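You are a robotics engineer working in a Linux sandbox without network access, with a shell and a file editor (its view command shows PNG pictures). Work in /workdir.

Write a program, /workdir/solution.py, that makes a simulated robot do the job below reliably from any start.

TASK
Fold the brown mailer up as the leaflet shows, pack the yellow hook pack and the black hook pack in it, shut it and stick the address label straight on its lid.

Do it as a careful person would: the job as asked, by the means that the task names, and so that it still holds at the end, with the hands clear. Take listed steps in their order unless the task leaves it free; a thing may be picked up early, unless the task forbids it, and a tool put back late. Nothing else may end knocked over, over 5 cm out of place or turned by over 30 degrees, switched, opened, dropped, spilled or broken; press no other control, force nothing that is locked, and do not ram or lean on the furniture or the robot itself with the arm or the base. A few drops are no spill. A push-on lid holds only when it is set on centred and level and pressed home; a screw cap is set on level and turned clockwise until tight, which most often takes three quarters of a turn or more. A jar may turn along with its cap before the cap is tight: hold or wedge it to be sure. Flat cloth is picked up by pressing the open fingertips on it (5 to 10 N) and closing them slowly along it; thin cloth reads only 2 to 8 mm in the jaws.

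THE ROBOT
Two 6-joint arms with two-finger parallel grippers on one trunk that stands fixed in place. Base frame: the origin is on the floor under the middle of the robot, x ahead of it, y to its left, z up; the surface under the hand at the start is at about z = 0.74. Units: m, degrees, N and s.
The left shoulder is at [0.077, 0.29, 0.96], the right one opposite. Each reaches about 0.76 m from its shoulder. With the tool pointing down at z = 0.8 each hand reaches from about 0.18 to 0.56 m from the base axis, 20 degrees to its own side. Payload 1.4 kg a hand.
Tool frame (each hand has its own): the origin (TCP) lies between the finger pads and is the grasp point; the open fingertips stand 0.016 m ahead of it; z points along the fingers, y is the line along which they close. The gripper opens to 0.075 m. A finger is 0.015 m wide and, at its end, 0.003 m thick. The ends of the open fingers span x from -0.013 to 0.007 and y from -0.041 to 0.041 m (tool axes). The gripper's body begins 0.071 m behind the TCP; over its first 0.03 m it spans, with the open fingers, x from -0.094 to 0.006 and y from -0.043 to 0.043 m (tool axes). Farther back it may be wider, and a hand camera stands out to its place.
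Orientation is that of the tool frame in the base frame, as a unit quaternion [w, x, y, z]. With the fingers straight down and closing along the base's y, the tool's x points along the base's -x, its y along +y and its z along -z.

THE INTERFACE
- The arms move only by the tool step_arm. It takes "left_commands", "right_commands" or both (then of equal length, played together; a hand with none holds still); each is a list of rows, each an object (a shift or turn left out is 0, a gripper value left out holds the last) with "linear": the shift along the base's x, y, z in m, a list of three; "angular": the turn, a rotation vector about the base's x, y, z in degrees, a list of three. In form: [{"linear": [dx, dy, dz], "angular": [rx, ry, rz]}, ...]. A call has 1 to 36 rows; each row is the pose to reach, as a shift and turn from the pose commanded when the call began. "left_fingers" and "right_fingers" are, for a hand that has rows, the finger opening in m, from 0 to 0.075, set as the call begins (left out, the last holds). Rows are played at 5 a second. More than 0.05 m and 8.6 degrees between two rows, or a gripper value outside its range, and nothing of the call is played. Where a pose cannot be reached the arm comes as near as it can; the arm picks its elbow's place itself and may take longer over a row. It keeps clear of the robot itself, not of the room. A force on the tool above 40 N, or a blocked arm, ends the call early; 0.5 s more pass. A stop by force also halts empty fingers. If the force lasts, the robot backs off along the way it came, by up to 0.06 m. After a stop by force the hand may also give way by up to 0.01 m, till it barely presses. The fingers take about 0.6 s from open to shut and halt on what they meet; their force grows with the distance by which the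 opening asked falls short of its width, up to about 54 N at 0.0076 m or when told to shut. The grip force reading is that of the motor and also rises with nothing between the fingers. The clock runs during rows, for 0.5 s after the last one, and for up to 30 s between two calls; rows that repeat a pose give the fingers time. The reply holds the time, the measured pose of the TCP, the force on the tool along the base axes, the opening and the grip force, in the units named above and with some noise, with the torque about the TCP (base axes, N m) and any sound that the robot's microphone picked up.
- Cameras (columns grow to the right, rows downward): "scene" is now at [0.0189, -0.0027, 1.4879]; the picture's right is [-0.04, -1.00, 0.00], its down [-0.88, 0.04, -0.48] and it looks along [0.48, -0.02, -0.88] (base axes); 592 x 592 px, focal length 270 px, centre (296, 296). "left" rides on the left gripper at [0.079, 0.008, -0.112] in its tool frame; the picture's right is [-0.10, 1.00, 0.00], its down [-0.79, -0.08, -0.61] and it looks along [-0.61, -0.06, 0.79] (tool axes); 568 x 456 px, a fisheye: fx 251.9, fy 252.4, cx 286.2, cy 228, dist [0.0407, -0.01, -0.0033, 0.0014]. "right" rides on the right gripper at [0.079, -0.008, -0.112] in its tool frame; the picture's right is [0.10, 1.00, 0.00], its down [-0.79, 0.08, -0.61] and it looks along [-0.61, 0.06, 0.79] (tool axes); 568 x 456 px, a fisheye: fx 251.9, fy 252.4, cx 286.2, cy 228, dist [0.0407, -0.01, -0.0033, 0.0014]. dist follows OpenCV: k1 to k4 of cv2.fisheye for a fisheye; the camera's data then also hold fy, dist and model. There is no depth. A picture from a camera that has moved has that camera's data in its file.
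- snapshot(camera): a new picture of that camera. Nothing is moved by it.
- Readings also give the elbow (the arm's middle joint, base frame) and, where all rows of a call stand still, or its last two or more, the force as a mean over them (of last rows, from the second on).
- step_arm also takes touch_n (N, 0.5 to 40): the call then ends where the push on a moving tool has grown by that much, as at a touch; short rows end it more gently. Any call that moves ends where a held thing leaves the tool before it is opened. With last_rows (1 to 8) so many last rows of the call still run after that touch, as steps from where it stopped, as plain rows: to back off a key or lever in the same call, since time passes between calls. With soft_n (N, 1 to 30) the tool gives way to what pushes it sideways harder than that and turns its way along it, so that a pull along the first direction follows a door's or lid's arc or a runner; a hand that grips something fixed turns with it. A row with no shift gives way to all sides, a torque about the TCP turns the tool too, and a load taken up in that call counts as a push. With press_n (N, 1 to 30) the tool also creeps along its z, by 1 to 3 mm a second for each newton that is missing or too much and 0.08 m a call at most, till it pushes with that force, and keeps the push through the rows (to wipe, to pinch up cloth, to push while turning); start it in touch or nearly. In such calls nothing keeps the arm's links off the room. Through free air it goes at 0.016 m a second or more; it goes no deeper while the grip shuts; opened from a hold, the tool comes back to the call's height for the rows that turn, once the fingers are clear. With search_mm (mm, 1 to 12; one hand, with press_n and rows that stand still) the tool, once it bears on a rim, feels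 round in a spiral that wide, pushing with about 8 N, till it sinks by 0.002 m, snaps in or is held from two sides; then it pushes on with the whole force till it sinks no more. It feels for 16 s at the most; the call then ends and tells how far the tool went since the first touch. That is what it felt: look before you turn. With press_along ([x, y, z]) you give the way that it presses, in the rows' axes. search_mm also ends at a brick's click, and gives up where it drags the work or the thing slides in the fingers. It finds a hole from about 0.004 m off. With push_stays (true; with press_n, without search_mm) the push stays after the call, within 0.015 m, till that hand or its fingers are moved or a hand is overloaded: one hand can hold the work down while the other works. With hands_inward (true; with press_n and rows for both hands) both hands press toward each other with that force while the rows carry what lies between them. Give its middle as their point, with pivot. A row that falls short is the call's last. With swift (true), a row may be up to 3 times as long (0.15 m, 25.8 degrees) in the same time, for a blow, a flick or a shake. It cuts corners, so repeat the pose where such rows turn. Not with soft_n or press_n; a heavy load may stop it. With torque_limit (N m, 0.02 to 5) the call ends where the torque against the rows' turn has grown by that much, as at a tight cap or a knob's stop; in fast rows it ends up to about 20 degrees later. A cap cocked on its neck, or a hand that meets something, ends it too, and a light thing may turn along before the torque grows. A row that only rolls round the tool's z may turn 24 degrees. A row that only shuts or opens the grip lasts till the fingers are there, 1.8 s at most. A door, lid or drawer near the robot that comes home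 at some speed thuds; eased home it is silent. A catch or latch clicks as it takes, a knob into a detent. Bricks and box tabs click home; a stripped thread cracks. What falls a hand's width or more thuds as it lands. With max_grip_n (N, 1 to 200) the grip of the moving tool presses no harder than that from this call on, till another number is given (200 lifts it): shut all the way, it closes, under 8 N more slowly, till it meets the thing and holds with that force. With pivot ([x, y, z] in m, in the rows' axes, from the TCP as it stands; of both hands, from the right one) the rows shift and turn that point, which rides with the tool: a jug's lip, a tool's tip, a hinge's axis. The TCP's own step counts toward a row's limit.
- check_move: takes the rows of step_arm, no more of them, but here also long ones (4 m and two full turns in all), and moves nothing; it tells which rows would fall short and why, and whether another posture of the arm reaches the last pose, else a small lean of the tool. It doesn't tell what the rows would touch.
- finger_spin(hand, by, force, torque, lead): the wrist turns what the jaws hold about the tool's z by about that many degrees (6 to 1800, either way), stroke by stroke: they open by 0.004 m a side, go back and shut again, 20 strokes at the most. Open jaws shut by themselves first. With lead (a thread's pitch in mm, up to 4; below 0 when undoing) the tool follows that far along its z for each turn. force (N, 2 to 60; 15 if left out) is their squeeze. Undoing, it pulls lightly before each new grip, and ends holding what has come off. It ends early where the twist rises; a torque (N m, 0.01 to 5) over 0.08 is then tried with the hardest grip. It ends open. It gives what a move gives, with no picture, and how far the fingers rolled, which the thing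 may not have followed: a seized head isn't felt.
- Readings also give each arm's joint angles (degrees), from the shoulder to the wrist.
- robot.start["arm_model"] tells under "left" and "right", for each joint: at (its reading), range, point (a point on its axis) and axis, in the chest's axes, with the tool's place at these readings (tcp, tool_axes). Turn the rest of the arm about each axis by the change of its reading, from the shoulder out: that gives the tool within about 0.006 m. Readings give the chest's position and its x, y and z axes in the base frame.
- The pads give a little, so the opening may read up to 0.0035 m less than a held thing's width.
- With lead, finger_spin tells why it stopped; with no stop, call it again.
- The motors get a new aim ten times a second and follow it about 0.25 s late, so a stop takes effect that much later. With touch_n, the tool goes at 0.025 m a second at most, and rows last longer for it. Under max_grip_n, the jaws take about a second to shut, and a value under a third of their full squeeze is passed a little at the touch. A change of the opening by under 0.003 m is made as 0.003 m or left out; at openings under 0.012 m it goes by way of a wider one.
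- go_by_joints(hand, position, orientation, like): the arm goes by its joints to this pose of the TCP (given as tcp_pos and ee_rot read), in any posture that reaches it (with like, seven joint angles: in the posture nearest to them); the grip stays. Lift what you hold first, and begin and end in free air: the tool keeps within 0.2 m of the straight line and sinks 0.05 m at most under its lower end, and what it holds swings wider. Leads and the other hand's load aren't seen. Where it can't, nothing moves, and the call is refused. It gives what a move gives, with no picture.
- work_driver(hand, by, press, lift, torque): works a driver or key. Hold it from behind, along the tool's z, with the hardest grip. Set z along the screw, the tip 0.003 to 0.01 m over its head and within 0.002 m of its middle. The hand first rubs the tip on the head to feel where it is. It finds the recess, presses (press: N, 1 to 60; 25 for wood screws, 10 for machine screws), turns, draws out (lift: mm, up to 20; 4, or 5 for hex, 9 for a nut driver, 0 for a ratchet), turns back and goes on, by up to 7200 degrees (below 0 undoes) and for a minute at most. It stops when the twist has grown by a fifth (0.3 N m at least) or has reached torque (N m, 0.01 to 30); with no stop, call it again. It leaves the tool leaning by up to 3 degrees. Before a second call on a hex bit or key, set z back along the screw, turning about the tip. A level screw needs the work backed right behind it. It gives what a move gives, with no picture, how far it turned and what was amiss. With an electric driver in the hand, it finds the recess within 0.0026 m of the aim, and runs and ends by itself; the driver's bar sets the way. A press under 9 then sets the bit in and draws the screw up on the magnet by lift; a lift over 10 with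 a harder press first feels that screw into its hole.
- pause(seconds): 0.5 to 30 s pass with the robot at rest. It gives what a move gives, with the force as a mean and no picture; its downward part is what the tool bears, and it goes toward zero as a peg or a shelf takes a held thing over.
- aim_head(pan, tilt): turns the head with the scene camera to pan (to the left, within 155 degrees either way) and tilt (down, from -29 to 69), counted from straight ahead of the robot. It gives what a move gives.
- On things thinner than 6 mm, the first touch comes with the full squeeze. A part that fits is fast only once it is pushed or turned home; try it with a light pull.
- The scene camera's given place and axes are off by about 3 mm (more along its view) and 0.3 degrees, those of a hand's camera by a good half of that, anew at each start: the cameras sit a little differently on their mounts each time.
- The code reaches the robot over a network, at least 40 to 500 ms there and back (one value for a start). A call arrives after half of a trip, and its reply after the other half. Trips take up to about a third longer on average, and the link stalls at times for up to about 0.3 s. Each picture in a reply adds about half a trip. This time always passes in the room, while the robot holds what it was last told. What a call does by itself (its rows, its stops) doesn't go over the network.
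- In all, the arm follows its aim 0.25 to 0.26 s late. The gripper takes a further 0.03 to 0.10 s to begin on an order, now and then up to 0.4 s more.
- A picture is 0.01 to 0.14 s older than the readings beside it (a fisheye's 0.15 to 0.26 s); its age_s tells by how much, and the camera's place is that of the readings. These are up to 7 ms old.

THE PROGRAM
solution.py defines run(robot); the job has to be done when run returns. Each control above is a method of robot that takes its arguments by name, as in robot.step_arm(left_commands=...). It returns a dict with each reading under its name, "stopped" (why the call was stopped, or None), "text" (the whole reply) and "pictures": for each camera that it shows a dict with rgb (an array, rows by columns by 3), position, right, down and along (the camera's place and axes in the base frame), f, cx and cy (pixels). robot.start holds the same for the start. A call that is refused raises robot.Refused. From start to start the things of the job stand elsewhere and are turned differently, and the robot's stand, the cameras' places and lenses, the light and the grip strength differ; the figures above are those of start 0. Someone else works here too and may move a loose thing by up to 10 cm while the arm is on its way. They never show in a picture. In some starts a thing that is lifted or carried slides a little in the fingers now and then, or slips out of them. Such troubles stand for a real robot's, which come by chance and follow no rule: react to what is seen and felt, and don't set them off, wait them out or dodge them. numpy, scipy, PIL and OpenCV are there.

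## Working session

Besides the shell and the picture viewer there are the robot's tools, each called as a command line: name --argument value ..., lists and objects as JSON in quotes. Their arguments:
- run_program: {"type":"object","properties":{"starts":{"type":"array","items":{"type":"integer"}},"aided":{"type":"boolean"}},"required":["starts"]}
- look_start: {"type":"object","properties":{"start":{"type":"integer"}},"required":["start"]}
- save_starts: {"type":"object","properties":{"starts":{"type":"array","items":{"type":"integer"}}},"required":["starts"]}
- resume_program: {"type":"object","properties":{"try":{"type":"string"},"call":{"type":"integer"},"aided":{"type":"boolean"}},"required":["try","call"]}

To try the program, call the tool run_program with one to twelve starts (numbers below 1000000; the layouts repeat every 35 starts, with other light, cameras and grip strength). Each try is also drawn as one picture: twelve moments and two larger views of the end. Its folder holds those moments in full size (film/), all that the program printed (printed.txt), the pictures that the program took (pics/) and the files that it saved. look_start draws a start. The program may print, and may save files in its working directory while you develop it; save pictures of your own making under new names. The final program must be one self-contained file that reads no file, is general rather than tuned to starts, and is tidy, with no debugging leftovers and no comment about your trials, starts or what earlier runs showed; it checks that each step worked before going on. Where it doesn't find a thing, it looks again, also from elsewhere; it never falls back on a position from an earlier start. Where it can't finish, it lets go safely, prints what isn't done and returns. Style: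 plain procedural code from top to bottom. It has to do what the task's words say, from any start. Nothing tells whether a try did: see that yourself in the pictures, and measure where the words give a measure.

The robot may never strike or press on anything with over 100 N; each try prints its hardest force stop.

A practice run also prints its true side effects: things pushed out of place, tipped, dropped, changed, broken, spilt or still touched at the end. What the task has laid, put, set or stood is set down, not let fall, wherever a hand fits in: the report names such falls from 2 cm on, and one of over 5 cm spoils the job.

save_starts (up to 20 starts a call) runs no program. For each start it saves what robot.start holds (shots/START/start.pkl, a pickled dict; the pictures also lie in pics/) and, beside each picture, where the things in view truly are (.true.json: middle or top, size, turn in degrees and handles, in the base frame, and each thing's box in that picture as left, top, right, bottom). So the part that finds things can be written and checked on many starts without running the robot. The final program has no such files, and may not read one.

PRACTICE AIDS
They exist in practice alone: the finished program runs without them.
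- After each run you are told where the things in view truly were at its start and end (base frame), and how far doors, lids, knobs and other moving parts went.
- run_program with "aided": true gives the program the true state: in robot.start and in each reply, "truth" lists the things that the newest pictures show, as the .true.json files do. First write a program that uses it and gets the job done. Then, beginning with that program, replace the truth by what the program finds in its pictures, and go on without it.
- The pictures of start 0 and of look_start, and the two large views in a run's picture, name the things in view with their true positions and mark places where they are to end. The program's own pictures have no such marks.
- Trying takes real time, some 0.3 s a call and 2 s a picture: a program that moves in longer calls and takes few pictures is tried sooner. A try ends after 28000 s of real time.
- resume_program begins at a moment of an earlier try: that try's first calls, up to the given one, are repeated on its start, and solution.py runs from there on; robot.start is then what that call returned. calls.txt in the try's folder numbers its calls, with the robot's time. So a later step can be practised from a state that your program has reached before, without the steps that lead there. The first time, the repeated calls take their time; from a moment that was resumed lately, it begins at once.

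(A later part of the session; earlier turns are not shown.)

```bash
cd /workdir; wc -l src/*; ls dev; cat src/a_base.py src/b_motion.py
```

```text
  177 src/a_base.py
  208 src/b_motion.py
  182 src/c_camera.py
   95 src/d_blank.py
  197 src/e_setup.py
   91 src/f_model.py
   90 src/g_things.py
  276 src/h_fold.py
  130 src/i_walls.py
   72 src/j_packs.py
  128 src/k_lid.py
   62 src/l_label.py
   68 src/m_job.py
 1776 total
E.npy
att.py
build.py
cal0.pkl
cal7.pkl
cam.py
clear.py
col.py
col2.py
dry.py
ed.py
errmodel.py
fitcal.py
fric.py
harness.py
k0.py
k1.py
keys.py
lg.sh
lib.py
m.png
m0.png
m1.png
m2.png
plans.py
poses.pkl
rec.py
show.py
slow.py
spheres.pkl
stiff.py
sum.sh
t_blank.py
t_body.py
t_c2.py
t_col.py
t_ear.py
t_ear2.py
t_fork.py
t_hold.py
t_leaf.py
t_low.py
t_low2.py
t_map.py
t_map2.py
t_map3.py
t_map4.py
t_map5.py
t_park.py
t_pk.py
t_pk2.py
t_plan.py
t_plan2.py
t_tab.py
t_table.py
t_things.py
t_things2.py
t_tr.py
t_track.py
t_under.py
t_wall.py
tab.py
x1.py
x10.py
x11.py
x12.py
x13.py
x14.py
x15.py
x16.py
x17.py
x18.py
x19.py
x2.py
x20.py
x21.py
x22.py
x3.py
x4.py
x5.py
x5_walls.py
x6.py
x7.py
x8.py
x9.py
x_body.py
x_cal.py
x_data.py
x_txt.py
import itertools
import math
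import re

import cv2
import numpy as np
from scipy.optimize import least_squares, minimize
from scipy.spatial.transform import Rotation

HANDS = ("left", "right")
SIDE = {"left": 1.0, "right": -1.0}
TABLE = 0.74
S = {}


class Failed(Exception):
    """A step that could not be done."""


def require(condition, trouble):
    if not condition:
        raise Failed(trouble)


def other(hand):
    return "left" if hand == "right" else "right"


# ---------------------------------------------------------------- poses

def vec(*a):
    return np.array(a, float)


def unit(v):
    return np.asarray(v, float) / np.linalg.norm(v)


def turn(rotvec_deg):
    return cv2.Rodrigues(np.radians(np.array(rotvec_deg, float)))[0]


def rx(a):
    c, s = math.cos(math.radians(a)), math.sin(math.radians(a))
    return np.array([[1, 0, 0], [0, c, -s], [0, s, c]])


def ry(a):
    c, s = math.cos(math.radians(a)), math.sin(math.radians(a))
    return np.array([[c, 0, s], [0, 1, 0], [-s, 0, c]])


def rz(a):
    c, s = math.cos(math.radians(a)), math.sin(math.radians(a))
    return np.array([[c, -s, 0], [s, c, 0], [0, 0, 1]])


def rotvec(R):
    return Rotation.from_matrix(R).as_rotvec(degrees=True)


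def pose(R=np.eye(3), p=(0, 0, 0)):
    T = np.eye(4)
    T[:3, :3], T[:3, 3] = R, p
    return T


def inv(T):
    return pose(T[:3, :3].T, -T[:3, :3].T @ T[:3, 3])


def apply(T, points):
    return np.asarray(points, float) @ T[:3, :3].T + T[:3, 3]


def shifted(T, d):
    return pose(T[:3, :3], T[:3, 3] + d)


def raised(T, height):
    return shifted(T, (0, 0, height))


def backed(T, length):
    return shifted(T, -length * T[:3, 2])


def nudged(T, x):
    """A pose on the table, moved by x: millimetres along its x and y, and degrees about its z."""
    return T @ pose(rz(x[2]), (x[0] / 1000, x[1] / 1000, 0))


def on_table(x, y, yaw):
    return pose(rz(yaw), (x, y, TABLE))


def yaw_of(T):
    return np.degrees(np.arctan2(T[1, 0], T[0, 0]))


def distance(A, B):
    return np.linalg.norm(A[:3, 3] - B[:3, 3])


def angle_between(A, B):
    return np.linalg.norm(rotvec(B[:3, :3] @ A[:3, :3].T))


def between(A, B, f):
    return pose(turn(f * rotvec(B[:3, :3] @ A[:3, :3].T)) @ A[:3, :3], A[:3, 3] + f * (B[:3, 3] - A[:3, 3]))


def facing(pointing, side):
    """The rotation with its z along pointing and its x toward side."""
    z = unit(pointing)
    x = unit(np.asarray(side, float) - z * (z @ np.asarray(side, float)))
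    return np.stack([x, np.cross(z, x), z], 1)


DOWN = ry(180)

# ---------------------------------------------------------------- the arms' geometry

LIMITS = np.array([[-148, 173], [-88, 118], [2, 175], [-88, 88], [2, 178], [-118, 118]], float)
UPPER, FORE, FORE_BEND = 0.264, np.hypot(0.245, 0.06), np.degrees(np.arctan2(0.06, 0.245))
WRIST = 0.074
WRIST_TO_TCP = vec(0.044, 0, 0.1663)


def arm_frames(hand, q):
    """Frames of the upper arm, forearm, wrist link, wrist centre and tool at the joint angles q."""
    s = SIDE[hand]
    shoulder = pose(rz(-s * q[0]), (0.06, 0.3 * s, 0.96)) @ pose(ry(q[1]), (0.02, 0, 0))
    elbow = shoulder @ pose(ry(q[2] - 90), (0, 0, UPPER))
    link = elbow @ pose(ry(q[3] - 90), (0.245, 0, 0.06))
    wrist = link @ pose(rx(s * (q[4] - 90)), (0, 0, -WRIST))
    tool = wrist @ pose(rz(s * q[5]) @ DOWN) @ pose(p=WRIST_TO_TCP)
    return shoulder, elbow, link, wrist, tool


def joints_for(hand, T):
    """Joint angles for a tool pose, and how far (degrees) they keep from their limits; below 0: out of reach."""
    s = SIDE[hand]
    centre = T[:3, 3] - T[:3, :3] @ WRIST_TO_TCP - vec(0.06, 0.3 * s, 0.96)
    heading = np.degrees(np.arctan2(centre[1], centre[0]))
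    R = rz(-heading) @ T[:3, :3] @ DOWN.T
    pitch = np.degrees(np.arctan2(R[0, 2], R[2, 2]))
    lean = np.degrees(np.arcsin(np.clip(-R[1, 2], -1, 1)))
    roll = np.degrees(np.arctan2(R[1, 0], R[1, 1]))
    x = np.hypot(centre[0], centre[1]) - 0.02 + WRIST * np.sin(np.radians(pitch))
    z = centre[2] + WRIST * np.cos(np.radians(pitch))
    cosine = (x * x + z * z - UPPER ** 2 - FORE ** 2) / (2 * UPPER * FORE)
    bend = np.arccos(np.clip(cosine, -1, 1))
    q2 = np.degrees(np.arctan2(x, z) - np.arctan2(FORE * np.sin(bend), UPPER + FORE * np.cos(bend)))
    q3 = np.degrees(bend) + FORE_BEND
    q = vec(-s * heading, q2, q3, pitch + 180 - q2 - q3, 90 + s * lean, s * roll)
    margin = min(np.min(q - LIMITS[:, 0]), np.min(LIMITS[:, 1] - q), np.degrees(bend) - 12 - 100 * max(0, cosine - 1))
    return q, margin


def arm_balls(hand, q):
    """Centres and radii of balls that enclose an arm and its hand."""
    shoulder, elbow, link, wrist, tool = arm_frames(hand, q)
    upper = [apply(shoulder, (0, 0, z)) for z in (0, 0.07, 0.13, 0.2, UPPER)]
    fore = [apply(elbow, (x, 0, 0.06)) for x in (0.06, 0.11, 0.16, 0.2, 0.245)]
    housing = apply(link, [(0, 0, 0), (0, 0, -WRIST), (0.055, 0, -WRIST), (0.055, 0, -0.03)])
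    gripper = apply(tool, [(-0.044, 0, -0.125), (-0.044, 0, -0.085), (0.08, 0, -0.112), (0.035, 0, -0.12), (-0.04, 0, -0.04), (0, 0, -0.01)])
    return np.vstack(upper + fore + [housing, gripper]), np.r_[[0.06] * 5, [0.05] * 5, [0.04] * 4, 0.06, 0.06, 0.03, 0.03, 0.05, 0.04]


def read_pose(reply, hand):
    return pose(Rotation.from_quat(np.roll(reply[hand + "_ee_rot"], -1)).as_matrix(), reply[hand + "_tcp_pos"])


def read_joints(reply, hand):
    return np.delete(np.array(reply[hand + "_joint angles"], float), 2)


# ---------------------------------------------------------------- moving

FRICTION = vec(0.2, 0.68, 0.38, 0.33, 0.34, 0.36)
STIFFNESS = np.radians([80, 80, 80, 10, 10, 10]) / 1.17
TIP = vec(0.0015, 0, 0.016)
PLATE = (0.162, 0.856)


def small(x):
    return pose(turn(x[:3]), np.asarray(x[3:6]) / 1000)


def true_pose(hand, q, error=None):
    """Where the tool really is at the read joint angles q, by the arm's calibration."""
    x = S["error"][hand] if error is None else error
    foot = pose(p=(0.06, 0.3 * SIDE[hand], 0.96))
    sag = np.zeros(6)
    frames = arm_frames(hand, q)
    weight = np.cross(frames[3][:3, 2], [0, 0, 1])
    sag[3], sag[4] = x[18] * weight @ frames[2][:3, 1], x[19] * SIDE[hand] * weight @ frames[2][:3, 0]
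    return foot @ small(x[6:12]) @ inv(foot) @ arm_frames(hand, q + x[:6] + sag)[4] @ small(x[12:18])


def motor_joints(hand, T):
    """The joint readings at which the tool really is at T, and their margin to the limits."""
    M = T
    for _ in range(3):
        q, margin = joints_for(hand, M)
        now = true_pose(hand, q)
        M = arm_frames(hand, q)[4]
        M = pose(T[:3, :3] @ now[:3, :3].T @ M[:3, :3], M[:3, 3] + T[:3, 3] - now[:3, 3])
    return joints_for(hand, M)


def wind_up(hand, q, force):
    """How far (degrees) the soft joints must be aimed past q for the fingertips to push with this force."""
    if not np.any(force):
        return np.zeros(6)
    tips = [apply(arm_frames(hand, q + step)[4], TIP) for step in np.vstack([np.zeros(6), 0.01 * np.eye(6)])]
    return (tips[1:] - tips[0]) @ force / np.radians(0.01) / STIFFNESS


def tool(hand):
    """The tool's pose. A part of the joints' give under a push does not show in their readings."""
    q = joints_for(hand, read_pose(S["reply"], hand))[0]
    return true_pose(hand, q - 0.145 * wind_up(hand, q, S["push"][hand]))


def opening(hand):
    return S["reply"][hand + "_gripper_width"]


def begin(robot):
    S.update(robot=robot, reply=robot.start, clicks=0, error={h: np.zeros(20) for h in HANDS}, sights={h: [] for h in HANDS})
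    S["command"], S["obstacles"] = {h: read_pose(robot.start, h) for h in HANDS}, np.zeros((0, 3))
    S["aim"] = dict(S["command"])
    S["lag"], S["doubt"] = {h: np.zeros(6) for h in HANDS}, dict.fromkeys(HANDS, 0)
    S["push"] = {h: np.zeros(3) for h in HANDS}
    S["gain"], S["head error"] = {c: np.ones(3, np.float32) for c in robot.start["pictures"]}, np.eye(4)
    S["mount"] = {h: inv(S["command"][h]) @ camera_pose(robot.start["pictures"][h]) for h in HANDS}


def play(commands, **options):
    """Sends motor poses, row by row, and keeps track of what is commanded. A call is taken up again where it ended
    only because card came free of both fingers, or because a row fell a little short."""
    while all(commands.values()):
        commands = thin_out(commands)
        rows = {hand + "_commands": [{"linear": (T[:3, 3] - S["command"][hand][:3, 3]).tolist(),
                                      "angular": rotvec(T[:3, :3] @ S["command"][hand][:3, :3].T).tolist()} for T in poses[:36]]
                for hand, poses in commands.items()}
        reply = S["reply"] = S["robot"].step_arm(**rows, **options)
        S["clicks"] += reply["text"].count("click")
        stopped, short = reply["stopped"], re.search(r"(left|right) hand out of reach.*?row (\d+).*?short by ([\d.]+)", reply["text"])
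        came_free = re.search(r"row (\d+).*held thing", stopped or "")
        played = int(came_free[1]) - 1 if came_free else int(short[2]) if short else 36
        for hand, poses in commands.items():
            S["command"][hand] = read_pose(reply, hand) if stopped else poses[:played][-1]
        if short and not stopped:
            S["doubt"][short[1]] += float(short[3]) + 0.0005
        if (stopped and not came_free) or (short and S["doubt"][short[1]] > 0.015):
            for hand in commands:
                S["aim"][hand], S["lag"][hand], S["push"][hand] = tool(hand), np.zeros(6), np.zeros(3)
            raise Failed(f"a move was cut short: {stopped or 'the pose is out of reach'}")
        commands = {hand: poses[played:] for hand, poses in commands.items()}


def renew_command(hand):
    """After rows that fell short the robot's commanded pose is not known exactly: sets it anew, in free air."""
    if S["doubt"][hand]:
        T = S["command"][hand]
        S["reply"] = S["robot"].go_by_joints(
            hand=hand, position=T[:3, 3].tolist(), orientation=np.roll(Rotation.from_matrix(T[:3, :3]).as_quat(), 1).tolist(),
            like=S["reply"][hand + "_joint angles"])
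        S["doubt"][hand] = 0


def move(paths, speed=0.15, fingers=None, rest=0, **options):
    """Moves one or both tools in step through their ways: lists of poses, or of (pose, force to push with)."""
    ways = {}
    for hand, path in paths.items():
        steps = [step if isinstance(step, tuple) else (step, np.zeros(3)) for step in (path if isinstance(path, list) else [path])]
        ways[hand] = [(S["aim"][hand], S["push"][hand])] + [(T, np.asarray(force, float)) for T, force in steps]
    legs = max(len(way) for way in ways.values())
    ways = {h: way + [way[-1]] * (legs - len(way)) for h, way in ways.items()}
    spin = min(36, 15 + 200 * speed)
    times = [0]
    for i in range(legs - 1):
        times.append(times[-1] + 1e-4 + max(max(
            distance(way[i][0], way[i + 1][0]) / speed, angle_between(way[i][0], way[i + 1][0]) / spin,
            np.linalg.norm((way[i + 1][1] - way[i][1]) * [3, 3, 1]) / 20) for way in ways.values()))
    marks = [0]
    for b in times[1:]:
        if b - marks[-1] >= 0.15 or b == times[-1]:
            marks += list(np.linspace(marks[-1], b, 1 + int(np.ceil((b - marks[-1]) / 0.2)))[1:])
    rows = {h: [] for h in ways}
    for hand, way in ways.items():
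        before = motor_joints(hand, way[0][0])[0]
        for f in np.interp(marks[1:], times, range(legs)):
            i = min(int(f), legs - 2)
            (A, a), (B, b) = way[i:i + 2]
            q, margin = motor_joints(hand, between(A, B, f - i))
            require(margin > -8, f"the {hand} arm cannot reach its pose")
            S["lag"][hand] = np.clip(S["lag"][hand] + 4 * (q - before), -FRICTION, FRICTION)
            before = q
            q = q + S["lag"][hand] + wind_up(hand, q, a + (f - i) * (b - a))
            rows[hand].append(arm_frames(hand, np.clip(q, LIMITS[:, 0] + 1, LIMITS[:, 1] - 1))[4])
        rows[hand] += [rows[hand][-1]] * rest
    for hand, way in ways.items():
        S["aim"][hand], S["push"][hand] = way[-1]
    play(rows, **{h + "_fingers": w for h, w in (fingers or {}).items()}, **options)


def swing(hand, A, B):
    """A way from pose A to pose B through free air that the joints can follow: a list of poses."""
    straight = [between(A, B, f) for f in np.linspace(0, 1, 9)[1:]]
    a, b = motor_joints(hand, A)[0], motor_joints(hand, B)[0]
    if all(motor_joints(hand, T)[1] > 0 for T in straight[:-1]) and abs(a[5] - b[5]) < 150:
        return straight
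    way = [true_pose(hand, a + f * (b - a)) for f in np.linspace(0, 1, 9)[1:-1]]
    return [shifted(T, [0, 0, max(0, U[2, 3] - T[2, 3])]) for T, U in zip(way, straight)] + [B]


def thin_out(rows):
    """Puts in rows where a step would be longer than the robot takes."""
    out = {h: [S["command"][h]] for h in rows}
    for i in range(len(next(iter(rows.values())))):
        n = 1 + int(max(max(distance(r[i], out[h][-1]) / 0.048, angle_between(r[i], out[h][-1]) / 8.4) for h, r in rows.items()))
        for h, r in rows.items():
            out[h] += [between(out[h][-1], r[i], k / n) for k in range(1, n + 1)]
    return {h: r[1:] for h, r in out.items()}


def settle(*hands, within=0.001):
    """Takes out what friction has left between aim and place."""
    for _ in range(2):
        rows = {}
        for hand in hands:
            if distance(tool(hand), S["aim"][hand]) > within:
                aim = motor_joints(hand, S["aim"][hand])[0]
                now = joints_for(hand, read_pose(S["reply"], hand))[0]
                lead = joints_for(hand, S["command"][hand])[0] - now
                off = aim - now
                lead = np.where(np.abs(off) < 0.08, lead, np.where(lead * off > 0, lead, 0.7 * FRICTION * np.sign(off)))
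                S["lag"][hand] = np.clip(lead, -1.6 * FRICTION, 1.6 * FRICTION)
                q = np.clip(aim + S["lag"][hand], LIMITS[:, 0] + 1, LIMITS[:, 1] - 1)
                rows[hand] = [arm_frames(hand, q)[4]] * 2
        if not rows:
            return
        play(rows)


def grip(widths, rows=4, **options):
    play({h: [S["command"][h]] * rows for h in widths}, **{h + "_fingers": w for h, w in widths.items()}, **options)


def hand_pose(tip, pointing=(0, 0, -1), camera_side=(-1, 0, 0), point=TIP):
    """The tool pose that puts a point of the tool at tip, fingers along pointing, hand camera to camera_side."""
    R = facing(pointing, camera_side)
    return pose(R, np.asarray(tip, float) - R @ point)


def go(hand, T, width=None):
    """Takes a hand through free air to a pose."""
    move({hand: swing(hand, S["aim"][hand], T)}, speed=0.22, fingers=None if width is None else {hand: width})


def at_least(T, height):
    """The pose, raised if need be till the fingertips are this high above the table."""
    return raised(T, max(0, TABLE + height - apply(T, TIP)[2]))


def hop(hand, T, over=0.085, width=None):
    """Takes a hand to a pose by way of a height above the table."""
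    start = at_least(S["aim"][hand], over)
    move({hand: [start] + swing(hand, start, at_least(T, over)) + [T]}, speed=0.22, fingers=None if width is None else {hand: width})


def park(*hands):
    """Raises the hands out of the scene camera's view of the table."""
    ways = {}
    for hand in hands:
        s = SIDE[hand]
        turned = pose(rz(s * max(0, 1.3 * s * yaw_of(S["table"]))), (0.06, s * 0.3, 0))
        ways[hand] = swing(hand, S["aim"][hand], turned @ pose(ry(-55) @ DOWN, (0.24, s * 0.02, 1.19)))
    move(ways, speed=0.22)
    for hand in hands:
        renew_command(hand)
```

```bash
cd /workdir; cat src/h_fold.py src/i_walls.py
```

```text
# ---------------------------------------------------------------- working on the mailer

def slanted(hand, tip, lean, pitch=0, roll=0, finger=0.0):
    """The pose of a hand that leans out to its own side and points forward by pitch, with its fingertips at tip in the
    mailer's frame. Its camera faces the front at roll 0 and its own side at roll 90. With open jaws, finger leads from
    their middle to the fingertip meant: above 0 the outer one at roll 0, the rear one at roll 90."""
    s = SIDE[hand]
    R = ry(-pitch) @ rx(-s * lean) @ rz(-s * roll)
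    return S["box"] @ hand_pose(tip, R @ (0, 0, -1), R @ (-1, 0, 0), TIP + vec(0, s * finger, 0))


def easiest(hand, poses_for, choices):
    """The first of the choices whose poses the arm reaches with ease; else the one that comes nearest to that."""
    return max(choices, key=lambda choice: min(8, *(ease(hand, T) for T in poses_for(choice))))


def along_box(v):
    return S["box"][:3, :3] @ np.asarray(v, float)


def outward(name, angle):
    return along_box(crease_frame(name, angle)[:3, 0])


def tangent(name, angle):
    return along_box(crease_frame(name, angle)[:3, 2])


def hold(hand, u, v, lean, pitch=0, roll=0, force=23, width=0):
    """Presses the mailer onto the table with the fingertips, with this force or as hard as the soft wrist allows."""
    T = slanted(hand, (u, v, CARD), lean, pitch, roll)
    q = motor_joints(hand, T)[0]
    force *= min(1, 22 / angle_between(arm_frames(hand, q)[4], arm_frames(hand, q + wind_up(hand, q, vec(0, 0, -force)))[4]))
    hop(hand, raised(T, 0.025), width=width)
    move({hand: [T, (T, (0, 0, -force))]}, speed=0.08)
    S["hold"] = hand, T, force


def let_go(height):
    hand, T, _ = S.pop("hold")
    move({hand: [T, raised(T, height)]}, speed=0.12)


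def release(width=0.03, back=0.06):
    """Opens the holding hand and draws it back along its fingers."""
    hand, T, _ = S.pop("hold")
    move({hand: T})
    grip({hand: width}, 2, max_grip_n=200)
    move({hand: backed(T, back)})


def work(hand, steps, **options):
    """Moves a hand through poses and forces, while the holding hand pushes the other way."""
    steps = [step if isinstance(step, tuple) else (step, np.zeros(3)) for step in steps]
    paths = {hand: steps}
    if "hold" in S:
        holder, T, force = S["hold"]
        twist = lambda U, push: np.cross(apply(U, TIP) - apply(T, TIP), push)[2] / STIFFNESS[5]
        paths[holder] = [(hand_pose(apply(T, TIP), *(rz(-twist(U, push)) @ T[:3, [2, 0]]).T), vec(-0.7 * push[0], -0.7 * push[1], -force))
                         for U, push in steps]
    move(paths, **options)


def insist(hand, limit, rest):
    """Pushes harder, up to a limit, till the fingertips are where they are aimed."""
    for _ in range(2):
        q = motor_joints(hand, S["aim"][hand])[0]
        tip = lambda force: apply(arm_frames(hand, q + wind_up(hand, q, force))[4], TIP)
        give = np.stack([tip(0.1 * axis) - tip(np.zeros(3)) for axis in np.eye(3)], 1) / 0.1
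        push = S["push"][hand] + np.linalg.solve(give, apply(S["aim"][hand], TIP) - apply(tool(hand), TIP))
        work(hand, [(S["aim"][hand], push * min(1, limit / np.linalg.norm(push)))], rest=rest)


def spring(name, angle):
    """The moment (N m) with which a crease resists at this angle."""
    length = np.ptp(apply(UNCREASE[name], PANELS[name][2])[:, 1])
    return 0.014 * length * np.clip(angle - S["angles"][name], 0, 8 + 0.39 * max(angle, 0))


def bend(hand, name, radius, way, rest=0):
    """Pushes a panel round its crease with the shut fingertips.
    way: rows of the angle, the place along the crease, and the hand's lean, pitch and roll."""
    way = np.array(way, float)
    legs = [np.linspace(a, b, 1 + max(1, int(abs(b[0] - a[0]) / 12)))[1:] for a, b in zip(way, way[1:])]
    work(hand, [(slanted(hand, on_arc(name, angle, radius, along, 0.0045), *attitude), spring(name, angle) / radius * tangent(name, angle))
                for angle, along, *attitude in np.vstack([way[:1]] + legs)], speed=0.07, rest=rest)


def way_aside(hand):
    """The way to a pose out at a hand's own side, from where it does not hide the mailer."""
    up = at_least(S["aim"][hand], 0.09)
    aside = [slanted(hand, (u, SIDE[hand] * v, 0.13), 15, 15, 45) for u, v in ((0, 0.21), (0.04, 0.24), (-0.05, 0.18))]
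    return [up] + swing(hand, up, easiest(hand, lambda T: [T], aside))


def step_aside(*hands):
    move({hand: way_aside(hand) for hand in hands}, speed=0.22)
    for hand in hands:
        renew_command(hand)


# ---------------------------------------------------------------- the front and the back wall

def flick(hand, name):
    """Pushes a fingertip against a flat ear's edge and drags the edge up, so that it stays a little up.
    Gives how much higher than thought the fingertip felt the table."""
    edge = lambda a, r=0.053: slanted(hand, on_arc(name, a, r, SIDE[hand] * 0.08, 0.0015), 8, finger=0.03)
    beside = edge(0, 0.06)
    hop(hand, raised(beside, 0.03), width=0.06)
    move({hand: [raised(beside, 0.008), beside, (beside, (0, 0, -3))]}, speed=0.06, rest=1)
    level = tool(hand)[2, 3] - beside[2, 3]
    start, down, inward = raised(beside, level), vec(0, 0, -1.5), -5 * outward(name, 0)
    work(hand, [raised(start, 0.002), start, (start, down), (raised(edge(0), level), down + inward)], speed=0.02, rest=2)
    work(hand, [(raised(edge(0), level), inward)], rest=2)
    work(hand, [(raised(edge(a), level), 1.2 * tangent(name, a) - 5 * outward(name, a)) for a in (8, 16, 24, 32)], speed=0.03, rest=8)
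    work(hand, [raised(edge(32), level), raised(edge(32, 0.065), level)], speed=0.08)
    return level


def lift_front_wall(hand):
    """Gets under a front ear, pinches it and lifts the front wall off the table by it."""
    s, name = SIDE[hand], hand + " front ear"
    hold(other(hand), -0.015, s * -0.02, 40, -8)
    level = flick(hand, name)
    under = lambda a, r, u, lean, width: raised(slanted(hand, on_arc(name, a, r, s * u, 0.0015), lean, finger=width / 2), level)
    work(hand, [raised(under(0, 0.066, 0.082, 25, 0.03), 0.015)], fingers={hand: 0.03})
    work(hand, [raised(under(0, r, 0.082, 30, 0.03), 0.0015) for r in (0.064, 0.045)], speed=0.04)
    work(hand, [under(20, 0.04, 0.085, 38, 0.03), under(35, 0.032, 0.088, 42, 0.03), under(48, 0.026, 0.09, 42, 0.018)], speed=0.05)
    pinched = under(48, 0.026, 0.09, 42, 0.003)
    work(hand, [pinched], fingers={hand: 0}, rest=3)
    require(opening(hand) > 0.001, "the front ear was not caught")
    turned = lambda a: S["box"] @ crease_frame("front", a) @ inv(S["box"] @ crease_frame("front")) @ pinched
    work(hand, [(turned(a), vec(0, 0, 2.5)) for a in (5, 15, 30, 40)], speed=0.05, rest=8)
    work(hand, [turned(20)])
    work(hand, [turned(20)], fingers={hand: 0.02}, rest=2)
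    work(hand, [backed(turned(20), 0.06)])
    let_go(0.06)
    S["angles"].update({"front": 19, name: 25})
    step_aside(*HANDS)
    track("front")
    require(S["angles"]["front"] > 10, "the front wall did not stay off the table")


def raise_front_wall(hand):
    """Pushes the lifted front wall up by its edge, with the front finger, and on past upright."""
    along, start, width = -SIDE[hand] * 0.03, S["angles"]["front"], 0.05
    hold(other(hand), 0.048, SIDE[hand] * -0.04, 40)
    finger_at = lambda point, lean=25, pitch=8: slanted(hand, point, lean, pitch, 90, -width / 2)
    at_edge = lambda a, out=0.0: backed(finger_at(on_arc("front", a, 0.061, along, 0.0015) - (out, 0, 0)), -0.011)
    on_face = lambda a, radius, behind: finger_at(on_arc("front", a, radius, along, behind), 30)
    hop(hand, raised(at_edge(start, 0.012), 0.04), width=width)
    work(hand, [at_edge(start, 0.012), at_edge(start, 0.002)]
         + [(at_edge(a), along_box(4 * ry(-min(30, 90 - a))[:, 0])) for a in np.linspace(start + 2, 70, 4)], speed=0.06)
    work(hand, [(on_face(a, 0.049, 0.0015), spring("front", a) / 0.049 * tangent("front", a)) for a in (85, 98, 112)], speed=0.07, rest=10)
    work(hand, [on_face(80, 0.05, 0.002), on_face(50, 0.055, 0.003), raised(on_face(50, 0.055, 0.003), 0.05)])
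    let_go(0.09)
    S["angles"]["front"] = 59
    step_aside(*HANDS)
    track("front")
    require(S["angles"]["front"] > 42, "the front wall did not stay up")


def pinch(hand, T, width, over, back=0.055):
    """Comes along the fingers to pose T and shuts the jaws on the card there."""
    hop(hand, backed(T, back), over, width)
    move({hand: T}, speed=0.1)
    grip({hand: 0})
    require(opening(hand) > 0.001, f"the {hand} hand did not catch the card")


def hold_front_wall(hand, place):
    """Pinches the front wall, stands it upright, slides the mailer to a place by it and holds it down there."""
    at_angle = lambda a: slanted(hand, on_arc("front", a, 0.032, -0.042 * SIDE[hand]), 35, 90 - a, 90)
    angle = np.clip(S["angles"]["front"], 66, 88)
    pinch(hand, at_angle(angle), 0.06 if angle < 75 else 0.04, 0.1, back=0.05)
    move({hand: [(at_angle((angle + 88) / 2), (0, 0, -3)), (at_angle(88), (0, 0, -3))]}, speed=0.08)
    S["box"], S["angles"]["front"] = place, 88
    move({hand: raised(at_angle(88), 0.002), other(hand): way_aside(other(hand))[-1]}, speed=0.08, rest=1)
    S["box"] = shifted(place, (tool(hand) - S["aim"][hand])[:3, 3] * (1, 1, 0))
    move({hand: [at_angle(88), (at_angle(88), (0, 0, -8))]})
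    S["hold"] = hand, at_angle(88), 8


def bring_to(place):
    """Slides the mailer to a place by its front wall, unless it is about there."""
    if distance(S["box"], place) > 0.015 or angle_between(S["box"], place) > 5:
        front = S["angles"]["front"]
        hold_front_wall("right", place)
        release(0.05)
        S["angles"]["front"] = front
        step_aside(*HANDS)
        track("front", "back", "lid")


def on_wing(back, lid, fold):
    """The pose, in the mailer's frame, of the left jaws on the lid's wing: at these slopes of the back wall and the lid,
    and this fold of the wing."""
    return placings({"back": back, "lid": lid - back, "left wing": fold})["left wing"] @ hand_pose((0.168, 0.09, 0.0015), (-0.06, -1, 0))


def lift_lid(place):
    """Lifts the blank by its front wall and trails it to a place, takes the wing of the lid that is then off the table,
    sets the blank down and pulls the lid up."""
    hand, holder = "left", "right"
    angle = max(S["angles"]["front"], 66)
    grasp = inv(S["box"]) @ slanted(holder, on_arc("front", angle, 0.032, 0.03), 30, 90 - angle, 90)
    bent = max(0, S["angles"]["back"] - 4)
    drooping = pose(ry(19), (-0.003, 0, -0.023)) @ on_wing(4 + bent, 10 + bent, 22)
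    aloft = easiest(hand, lambda T: [T @ drooping, backed(T @ drooping, 0.07)],
                    [place @ pose(rz(yaw) @ rx(15), (0, -0.02, 0.1)) for yaw in (0, 7, 14, 21)])
    pinch(holder, S["box"] @ grasp, 0.06, 0.1)
    hop(hand, backed(aloft @ drooping, 0.07), 0.1, 0.066)
    move({holder: [raised(S["box"] @ grasp, 0.03), aloft @ grasp]}, speed=0.1, rest=2)
    move({hand: aloft @ drooping}, speed=0.1)
    grip({hand: 0})
    caught = opening(hand) > 0.001
    S["box"] = place
    move({holder: [raised(place @ grasp, 0.04), place @ grasp],
          hand: [raised(place @ on_wing(12, 12, 24), 0.025), place @ on_wing(24, 24, 26)]}, speed=0.08)
    require(caught, "the lid's wing was not caught")
    S["hold"] = holder, place @ grasp, 0
    release(0.05, 0.045)
    hold(holder, -0.02, 0, 15, 20, 90, force=15)
    S["angles"].update({"back": 22, "lid": 2, "left wing": 26})
    track()
    strain = lambda a: np.sign(a) * min(abs(a), 8 + 0.37 * abs(a))
    work(hand, [(S["box"] @ on_wing(back, lid, fold), (0.057 * strain(back) - 0.049 * strain(lid - back)) * tangent("back", back))
                for back, lid, fold in ((24, 24, 26), (42, 39, 26), (60, 54, 23), (80, 70, 20), (100, 86, 18))], speed=0.07, rest=3)
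    work(hand, [S["box"] @ on_wing(75, 70, 15), S["box"] @ on_wing(52, 52, 12)], speed=0.07)
    work(hand, [S["aim"][hand]], fingers={hand: 0.03}, rest=2)
    work(hand, [backed(S["aim"][hand], 0.06)])
    let_go(0.09)
    S["angles"].update({"back": 46, "lid": 0, "left wing": 10})
    step_aside(*HANDS)
    track("back", also={"back": 0})
    require(S["angles"]["back"] > 30, "the lid did not stay up")


def behind_lid(hand, angle, radius, pitch, v=0.058):
    """The pose of shut fingers that come from the side behind the lid, at this angle of the back wall."""
    lean, roll = (np.interp(angle, (122, 160), ends) for ends in ((62, 32), (0, 45)))
    return slanted(hand, on_arc("back", angle, radius, SIDE[hand] * v, 0.0065), lean, pitch, roll)


def push_lid(hand, way, rest=0):
    """Pushes the back wall round its crease by the lid. way: rows of the angle, the radius and the hand's pitch."""
    work(hand, [(behind_lid(hand, angle, radius, pitch), spring("back", angle) / radius * tangent("back", angle))
                for angle, radius, pitch in way], speed=0.08, rest=rest)


def leave_lid(hand, *angles):
    """Lets the back wall spring back through these angles and takes the fingers out to the side."""
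    work(hand, [behind_lid(hand, angle, 0.084, max(0, 70 - angle)) for angle in angles]
         + [behind_lid(hand, angles[-1], 0.084, max(0, 70 - angles[-1]), 0.15)], speed=0.1)


def raise_back_wall():
    """Bends the back wall far over, by the lid, so that it comes to rest about upright."""
    bring_to(choose_place(BACK_POSES + TAKING_POSES, 0.23)[0])
    start = np.clip(S["angles"]["back"] - 16, 25, 50)
    hold("right", -0.012, -0.172, 42, 0, 90, width=0.07)
    go("left", behind_lid("left", start, 0.11, 20, 0.15), 0)
    push_lid("left", [(start, 0.11, 20), (55, 0.095, 14), (70, 0.082, 8), (90, 0.075, 0), (105, 0.076, 0), (122, 0.078, 5)], 1)
    rest, S["angles"]["back"] = S["angles"]["back"], 118
    track()
    S["angles"]["back"] = rest
    push_lid("left", [(122, 0.078, 5), (137, 0.078, 10), (150, 0.076, 15), (168, 0.074, 15)], 2)
    insist("left", 12, rest=3)
    leave_lid("left", 132, 118, 100, 76)
    let_go(0.09)
    S["angles"].update({"back": 88, "left back ear": -18, "right back ear": -18})
    step_aside(*HANDS)
    track("front", "back")
    require(S["angles"]["back"] > 64, "the back wall did not stay up")


# ---------------------------------------------------------------- the ears and the side walls

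def fold_back_ear(hand):
    """Reaches behind a back ear, under the lid's wing, and pushes it round till it lies against its wall."""
    name, along = hand + " back ear", -SIDE[hand] * 0.088
    at = lambda angle, radius, *slant, up=0: raised(slanted(hand, on_arc(name, angle, radius, along, 0.0045), *slant), up)
    beside = at(-24, 0.075, 49, 46, 95)
    hop(hand, backed(beside, 0.05), width=0)
    work(hand, [beside, at(-24, 0.05, 49, 46, 95)], speed=0.1)
    bend(hand, name, 0.043, [(angle, along, *slant) for angle, *slant in (
        (-15, 49, 47, 95), (10, 49, 52, 90), (45, 49, 50, 90), (70, 46, 38, 90), (92, 36, 32, 90), (128, 35, 32, 90), (170, 40, 44, 90))], rest=4)
    work(hand, [at(145, 0.048, 38, 38, 90, up=0.007), at(120, 0.054, 38, 36, 90, up=0.025), at(112, 0.055, 38, 30, 90, up=0.055)])
    S["angles"][name] = 88


def fold_front_ear(hand):
    s, name = SIDE[hand], hand + " front ear"
    along, radius, start = s * 0.1, 0.04, min(S["angles"][name], 60) - 18
    hop(hand, slanted(hand, on_arc(name, start, radius, along, 0.0045), 50, 15, 90), width=0)
    bend(hand, name, radius, [(angle, along, lean, pitch, 90) for angle, lean, pitch in (
        (start, 50, 15), (75, 50, 15), (100, 50, 0), (125, 45, -10), (166, 40, -12))], rest=4)
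    work(hand, [slanted(hand, on_arc(name, 110, 0.045, along, 0.005), 45, 0, 90), slanted(hand, (-0.01, s * 0.1, 0.09), 45, 10, 90)])
    S["angles"][name] = 88


def right_back_wall(hand):
    """Pushes the back wall upright by the lid."""
    go(hand, behind_lid(hand, 60, 0.084, 10, 0.15), 0)
    push_lid(hand, [(60, 0.084, 10), (78, 0.082, 5), (100, 0.08, 0)], 3)
    leave_lid(hand, 72)


def right_front_wall(hand):
    """Pushes the front wall upright."""
    along = -0.042 * SIDE[hand]
    before = slanted(hand, on_arc("front", 66, 0.05, along, 0.0045), 35, 15, 90)
    hop(hand, before, 0.1, 0)
    bend(hand, "front", 0.05, [(66, along, 35, 15, 90), (98, along, 35, 10, 90)], rest=3)
    work(hand, [before, raised(before, 0.06)])


def get_under_side(hand, pitch):
    """Tilts the mailer by its front wall, so that a side flap leaves the table, and slips the fingers under the flap."""
    s = SIDE[hand]
    holder, held, force = S["hold"]
    under = lambda v: slanted(hand, (-0.03, s * v, 0.007), 35, pitch)
    hop(hand, raised(under(0.235), 0.02), width=0)
    edge = S["box"] @ pose(p=(0, -s * 0.088, 0))
    move({holder: [(held, (0, 0, -2)), edge @ pose(rx(s * 11)) @ inv(edge) @ held]}, speed=0.08, rest=1)
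    move({hand: [raised(under(0.215), 0.008), under(0.19)]}, speed=0.1)
    hinge = S["box"] @ crease_frame("front")
    upright = hinge @ pose(ry(-3)) @ inv(hinge) @ held
    move({holder: [held, (upright, (0, 0, -force))]}, speed=0.08)
    S["hold"] = holder, upright, force
    S["angles"].update({hand + " outer": 11, hand + " top": 8, hand + " inner": 7})
    track()


def roll_side(hand, pitch):
    """Lifts a side flap, rolls it over the ears and pinches it together, so that its tabs come to their slots."""

    def step(outer, top, inner, radius, u, push, lean, pitch, width=0.0):
        panel = placings({hand + " outer": outer, hand + " top": top, hand + " inner": inner})[hand + " inner"]
        point = apply(panel, (u, SIDE[hand] * (0.1561 + radius), -0.0025))
        return slanted(hand, point, lean, pitch, finger=-width / 2), push * along_box(panel[:3, 2])

    work(hand, [step(15, 2, 2, 0.038, -0.028, 0.2, 42, pitch), step(35, 8, 6, 0.038, -0.025, 0.4, 55, min(pitch, 30)),
                step(50, 11, 9, 0.04, -0.02, 0.5, 62, 25)], speed=0.08)
    work(hand, [step(*way, 25, 0.06) for way in (
        (60, 14, 11, 0.04, -0.015, 0.6, 62), (75, 18, 14, 0.04, -0.015, 0.6, 62), (90, 22, 18, 0.04, -0.015, 0.8, 60),
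        (90, 35, 30, 0.04, -0.015, 1, 45), (90, 50, 40, 0.038, -0.015, 1.2, 34))],
        speed=0.07, fingers={hand: 0.06})
    work(hand, [step(90, 68, 55, 0.033, 0, 1.7, 21, 35, 0.046)], speed=0.05, fingers={hand: 0.046})
    work(hand, [step(90, 80, 72, 0.038, 0.015, 1, 6, 46, 0.028)], speed=0.05, fingers={hand: 0.028})
    work(hand, [astride(hand, 0.078)], speed=0.05)
    work(hand, [astride(hand)], speed=0.05, fingers={hand: 0.011}, rest=1)
    grip({hand: 0}, 5, max_grip_n=6)
    require(0.007 < opening(hand) < 0.016, f"the {hand} side wall did not roll over")
    S["angles"].update({hand + " outer": 90, hand + " top": 85, hand + " inner": 95, "back": 88})


def astride(hand, v=0.085, z=0.024):
    """The pose of jaws that come from the front over a rolled side wall; a little lower, their throat bears on it."""
    return slanted(hand, (0.036, SIDE[hand] * v, z), 0, 52)


def lock_side(hand):
    """Presses on the rolled side wall till its tabs click home. Where the ears stand in the way,
    the other hand pushes the front and the back wall upright meanwhile."""
    pressing = astride(hand, z=0.017)
    work(hand, [(pressing, (0, 0, -7))], rest=2)
    release()
    step_aside(other(hand))
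    S["hold"] = hand, pressing, 7
    for push in (right_back_wall, right_front_wall) * 3:
        if not S["clicks"]:
            push(other(hand))
            step_aside(other(hand))
    release(0.035, 0.03)
    S["angles"].update(front=90, back=90)
    step_aside(*HANDS)
    track("lid")
    require(S["clicks"], f"the tabs of the {hand} side wall did not click home")


def fold_side(hand):
    S["clicks"] = 0
    hold_front_wall(other(hand), choose_place(SIDE_POSES if hand == "left" else mirrored(SIDE_POSES) + PACKING_POSES)[0])
    track("back")
    fold_back_ear(hand)
    fold_front_ear(hand)
    if hand == "left":
        right_back_wall(hand)
    pitch = easiest(hand, lambda pitch: [slanted(hand, (-0.03, SIDE[hand] * 0.235, 0.007), 35, pitch)], (30, 35, 25, 20, 15))
    get_under_side(hand, pitch)
    roll_side(hand, pitch)
    lock_side(hand)


def press_sides():
    """Presses both side walls right down, on their tops."""
    for hand in HANDS:
        on_top = lambda lean: slanted(hand, (-0.01, SIDE[hand] * 0.081, 0.0645), lean, 22, 90)
        T = on_top(easiest(hand, lambda lean: [raised(on_top(lean), 0.045)], (-8, -3, 3, 10, 20)))
        hop(hand, raised(T, 0.02), 0.11, 0)
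        move({hand: [T, (T, (0, 0, -13))]}, speed=0.06, rest=3)
        move({hand: [T, raised(T, 0.04)]})
        step_aside(hand)
```

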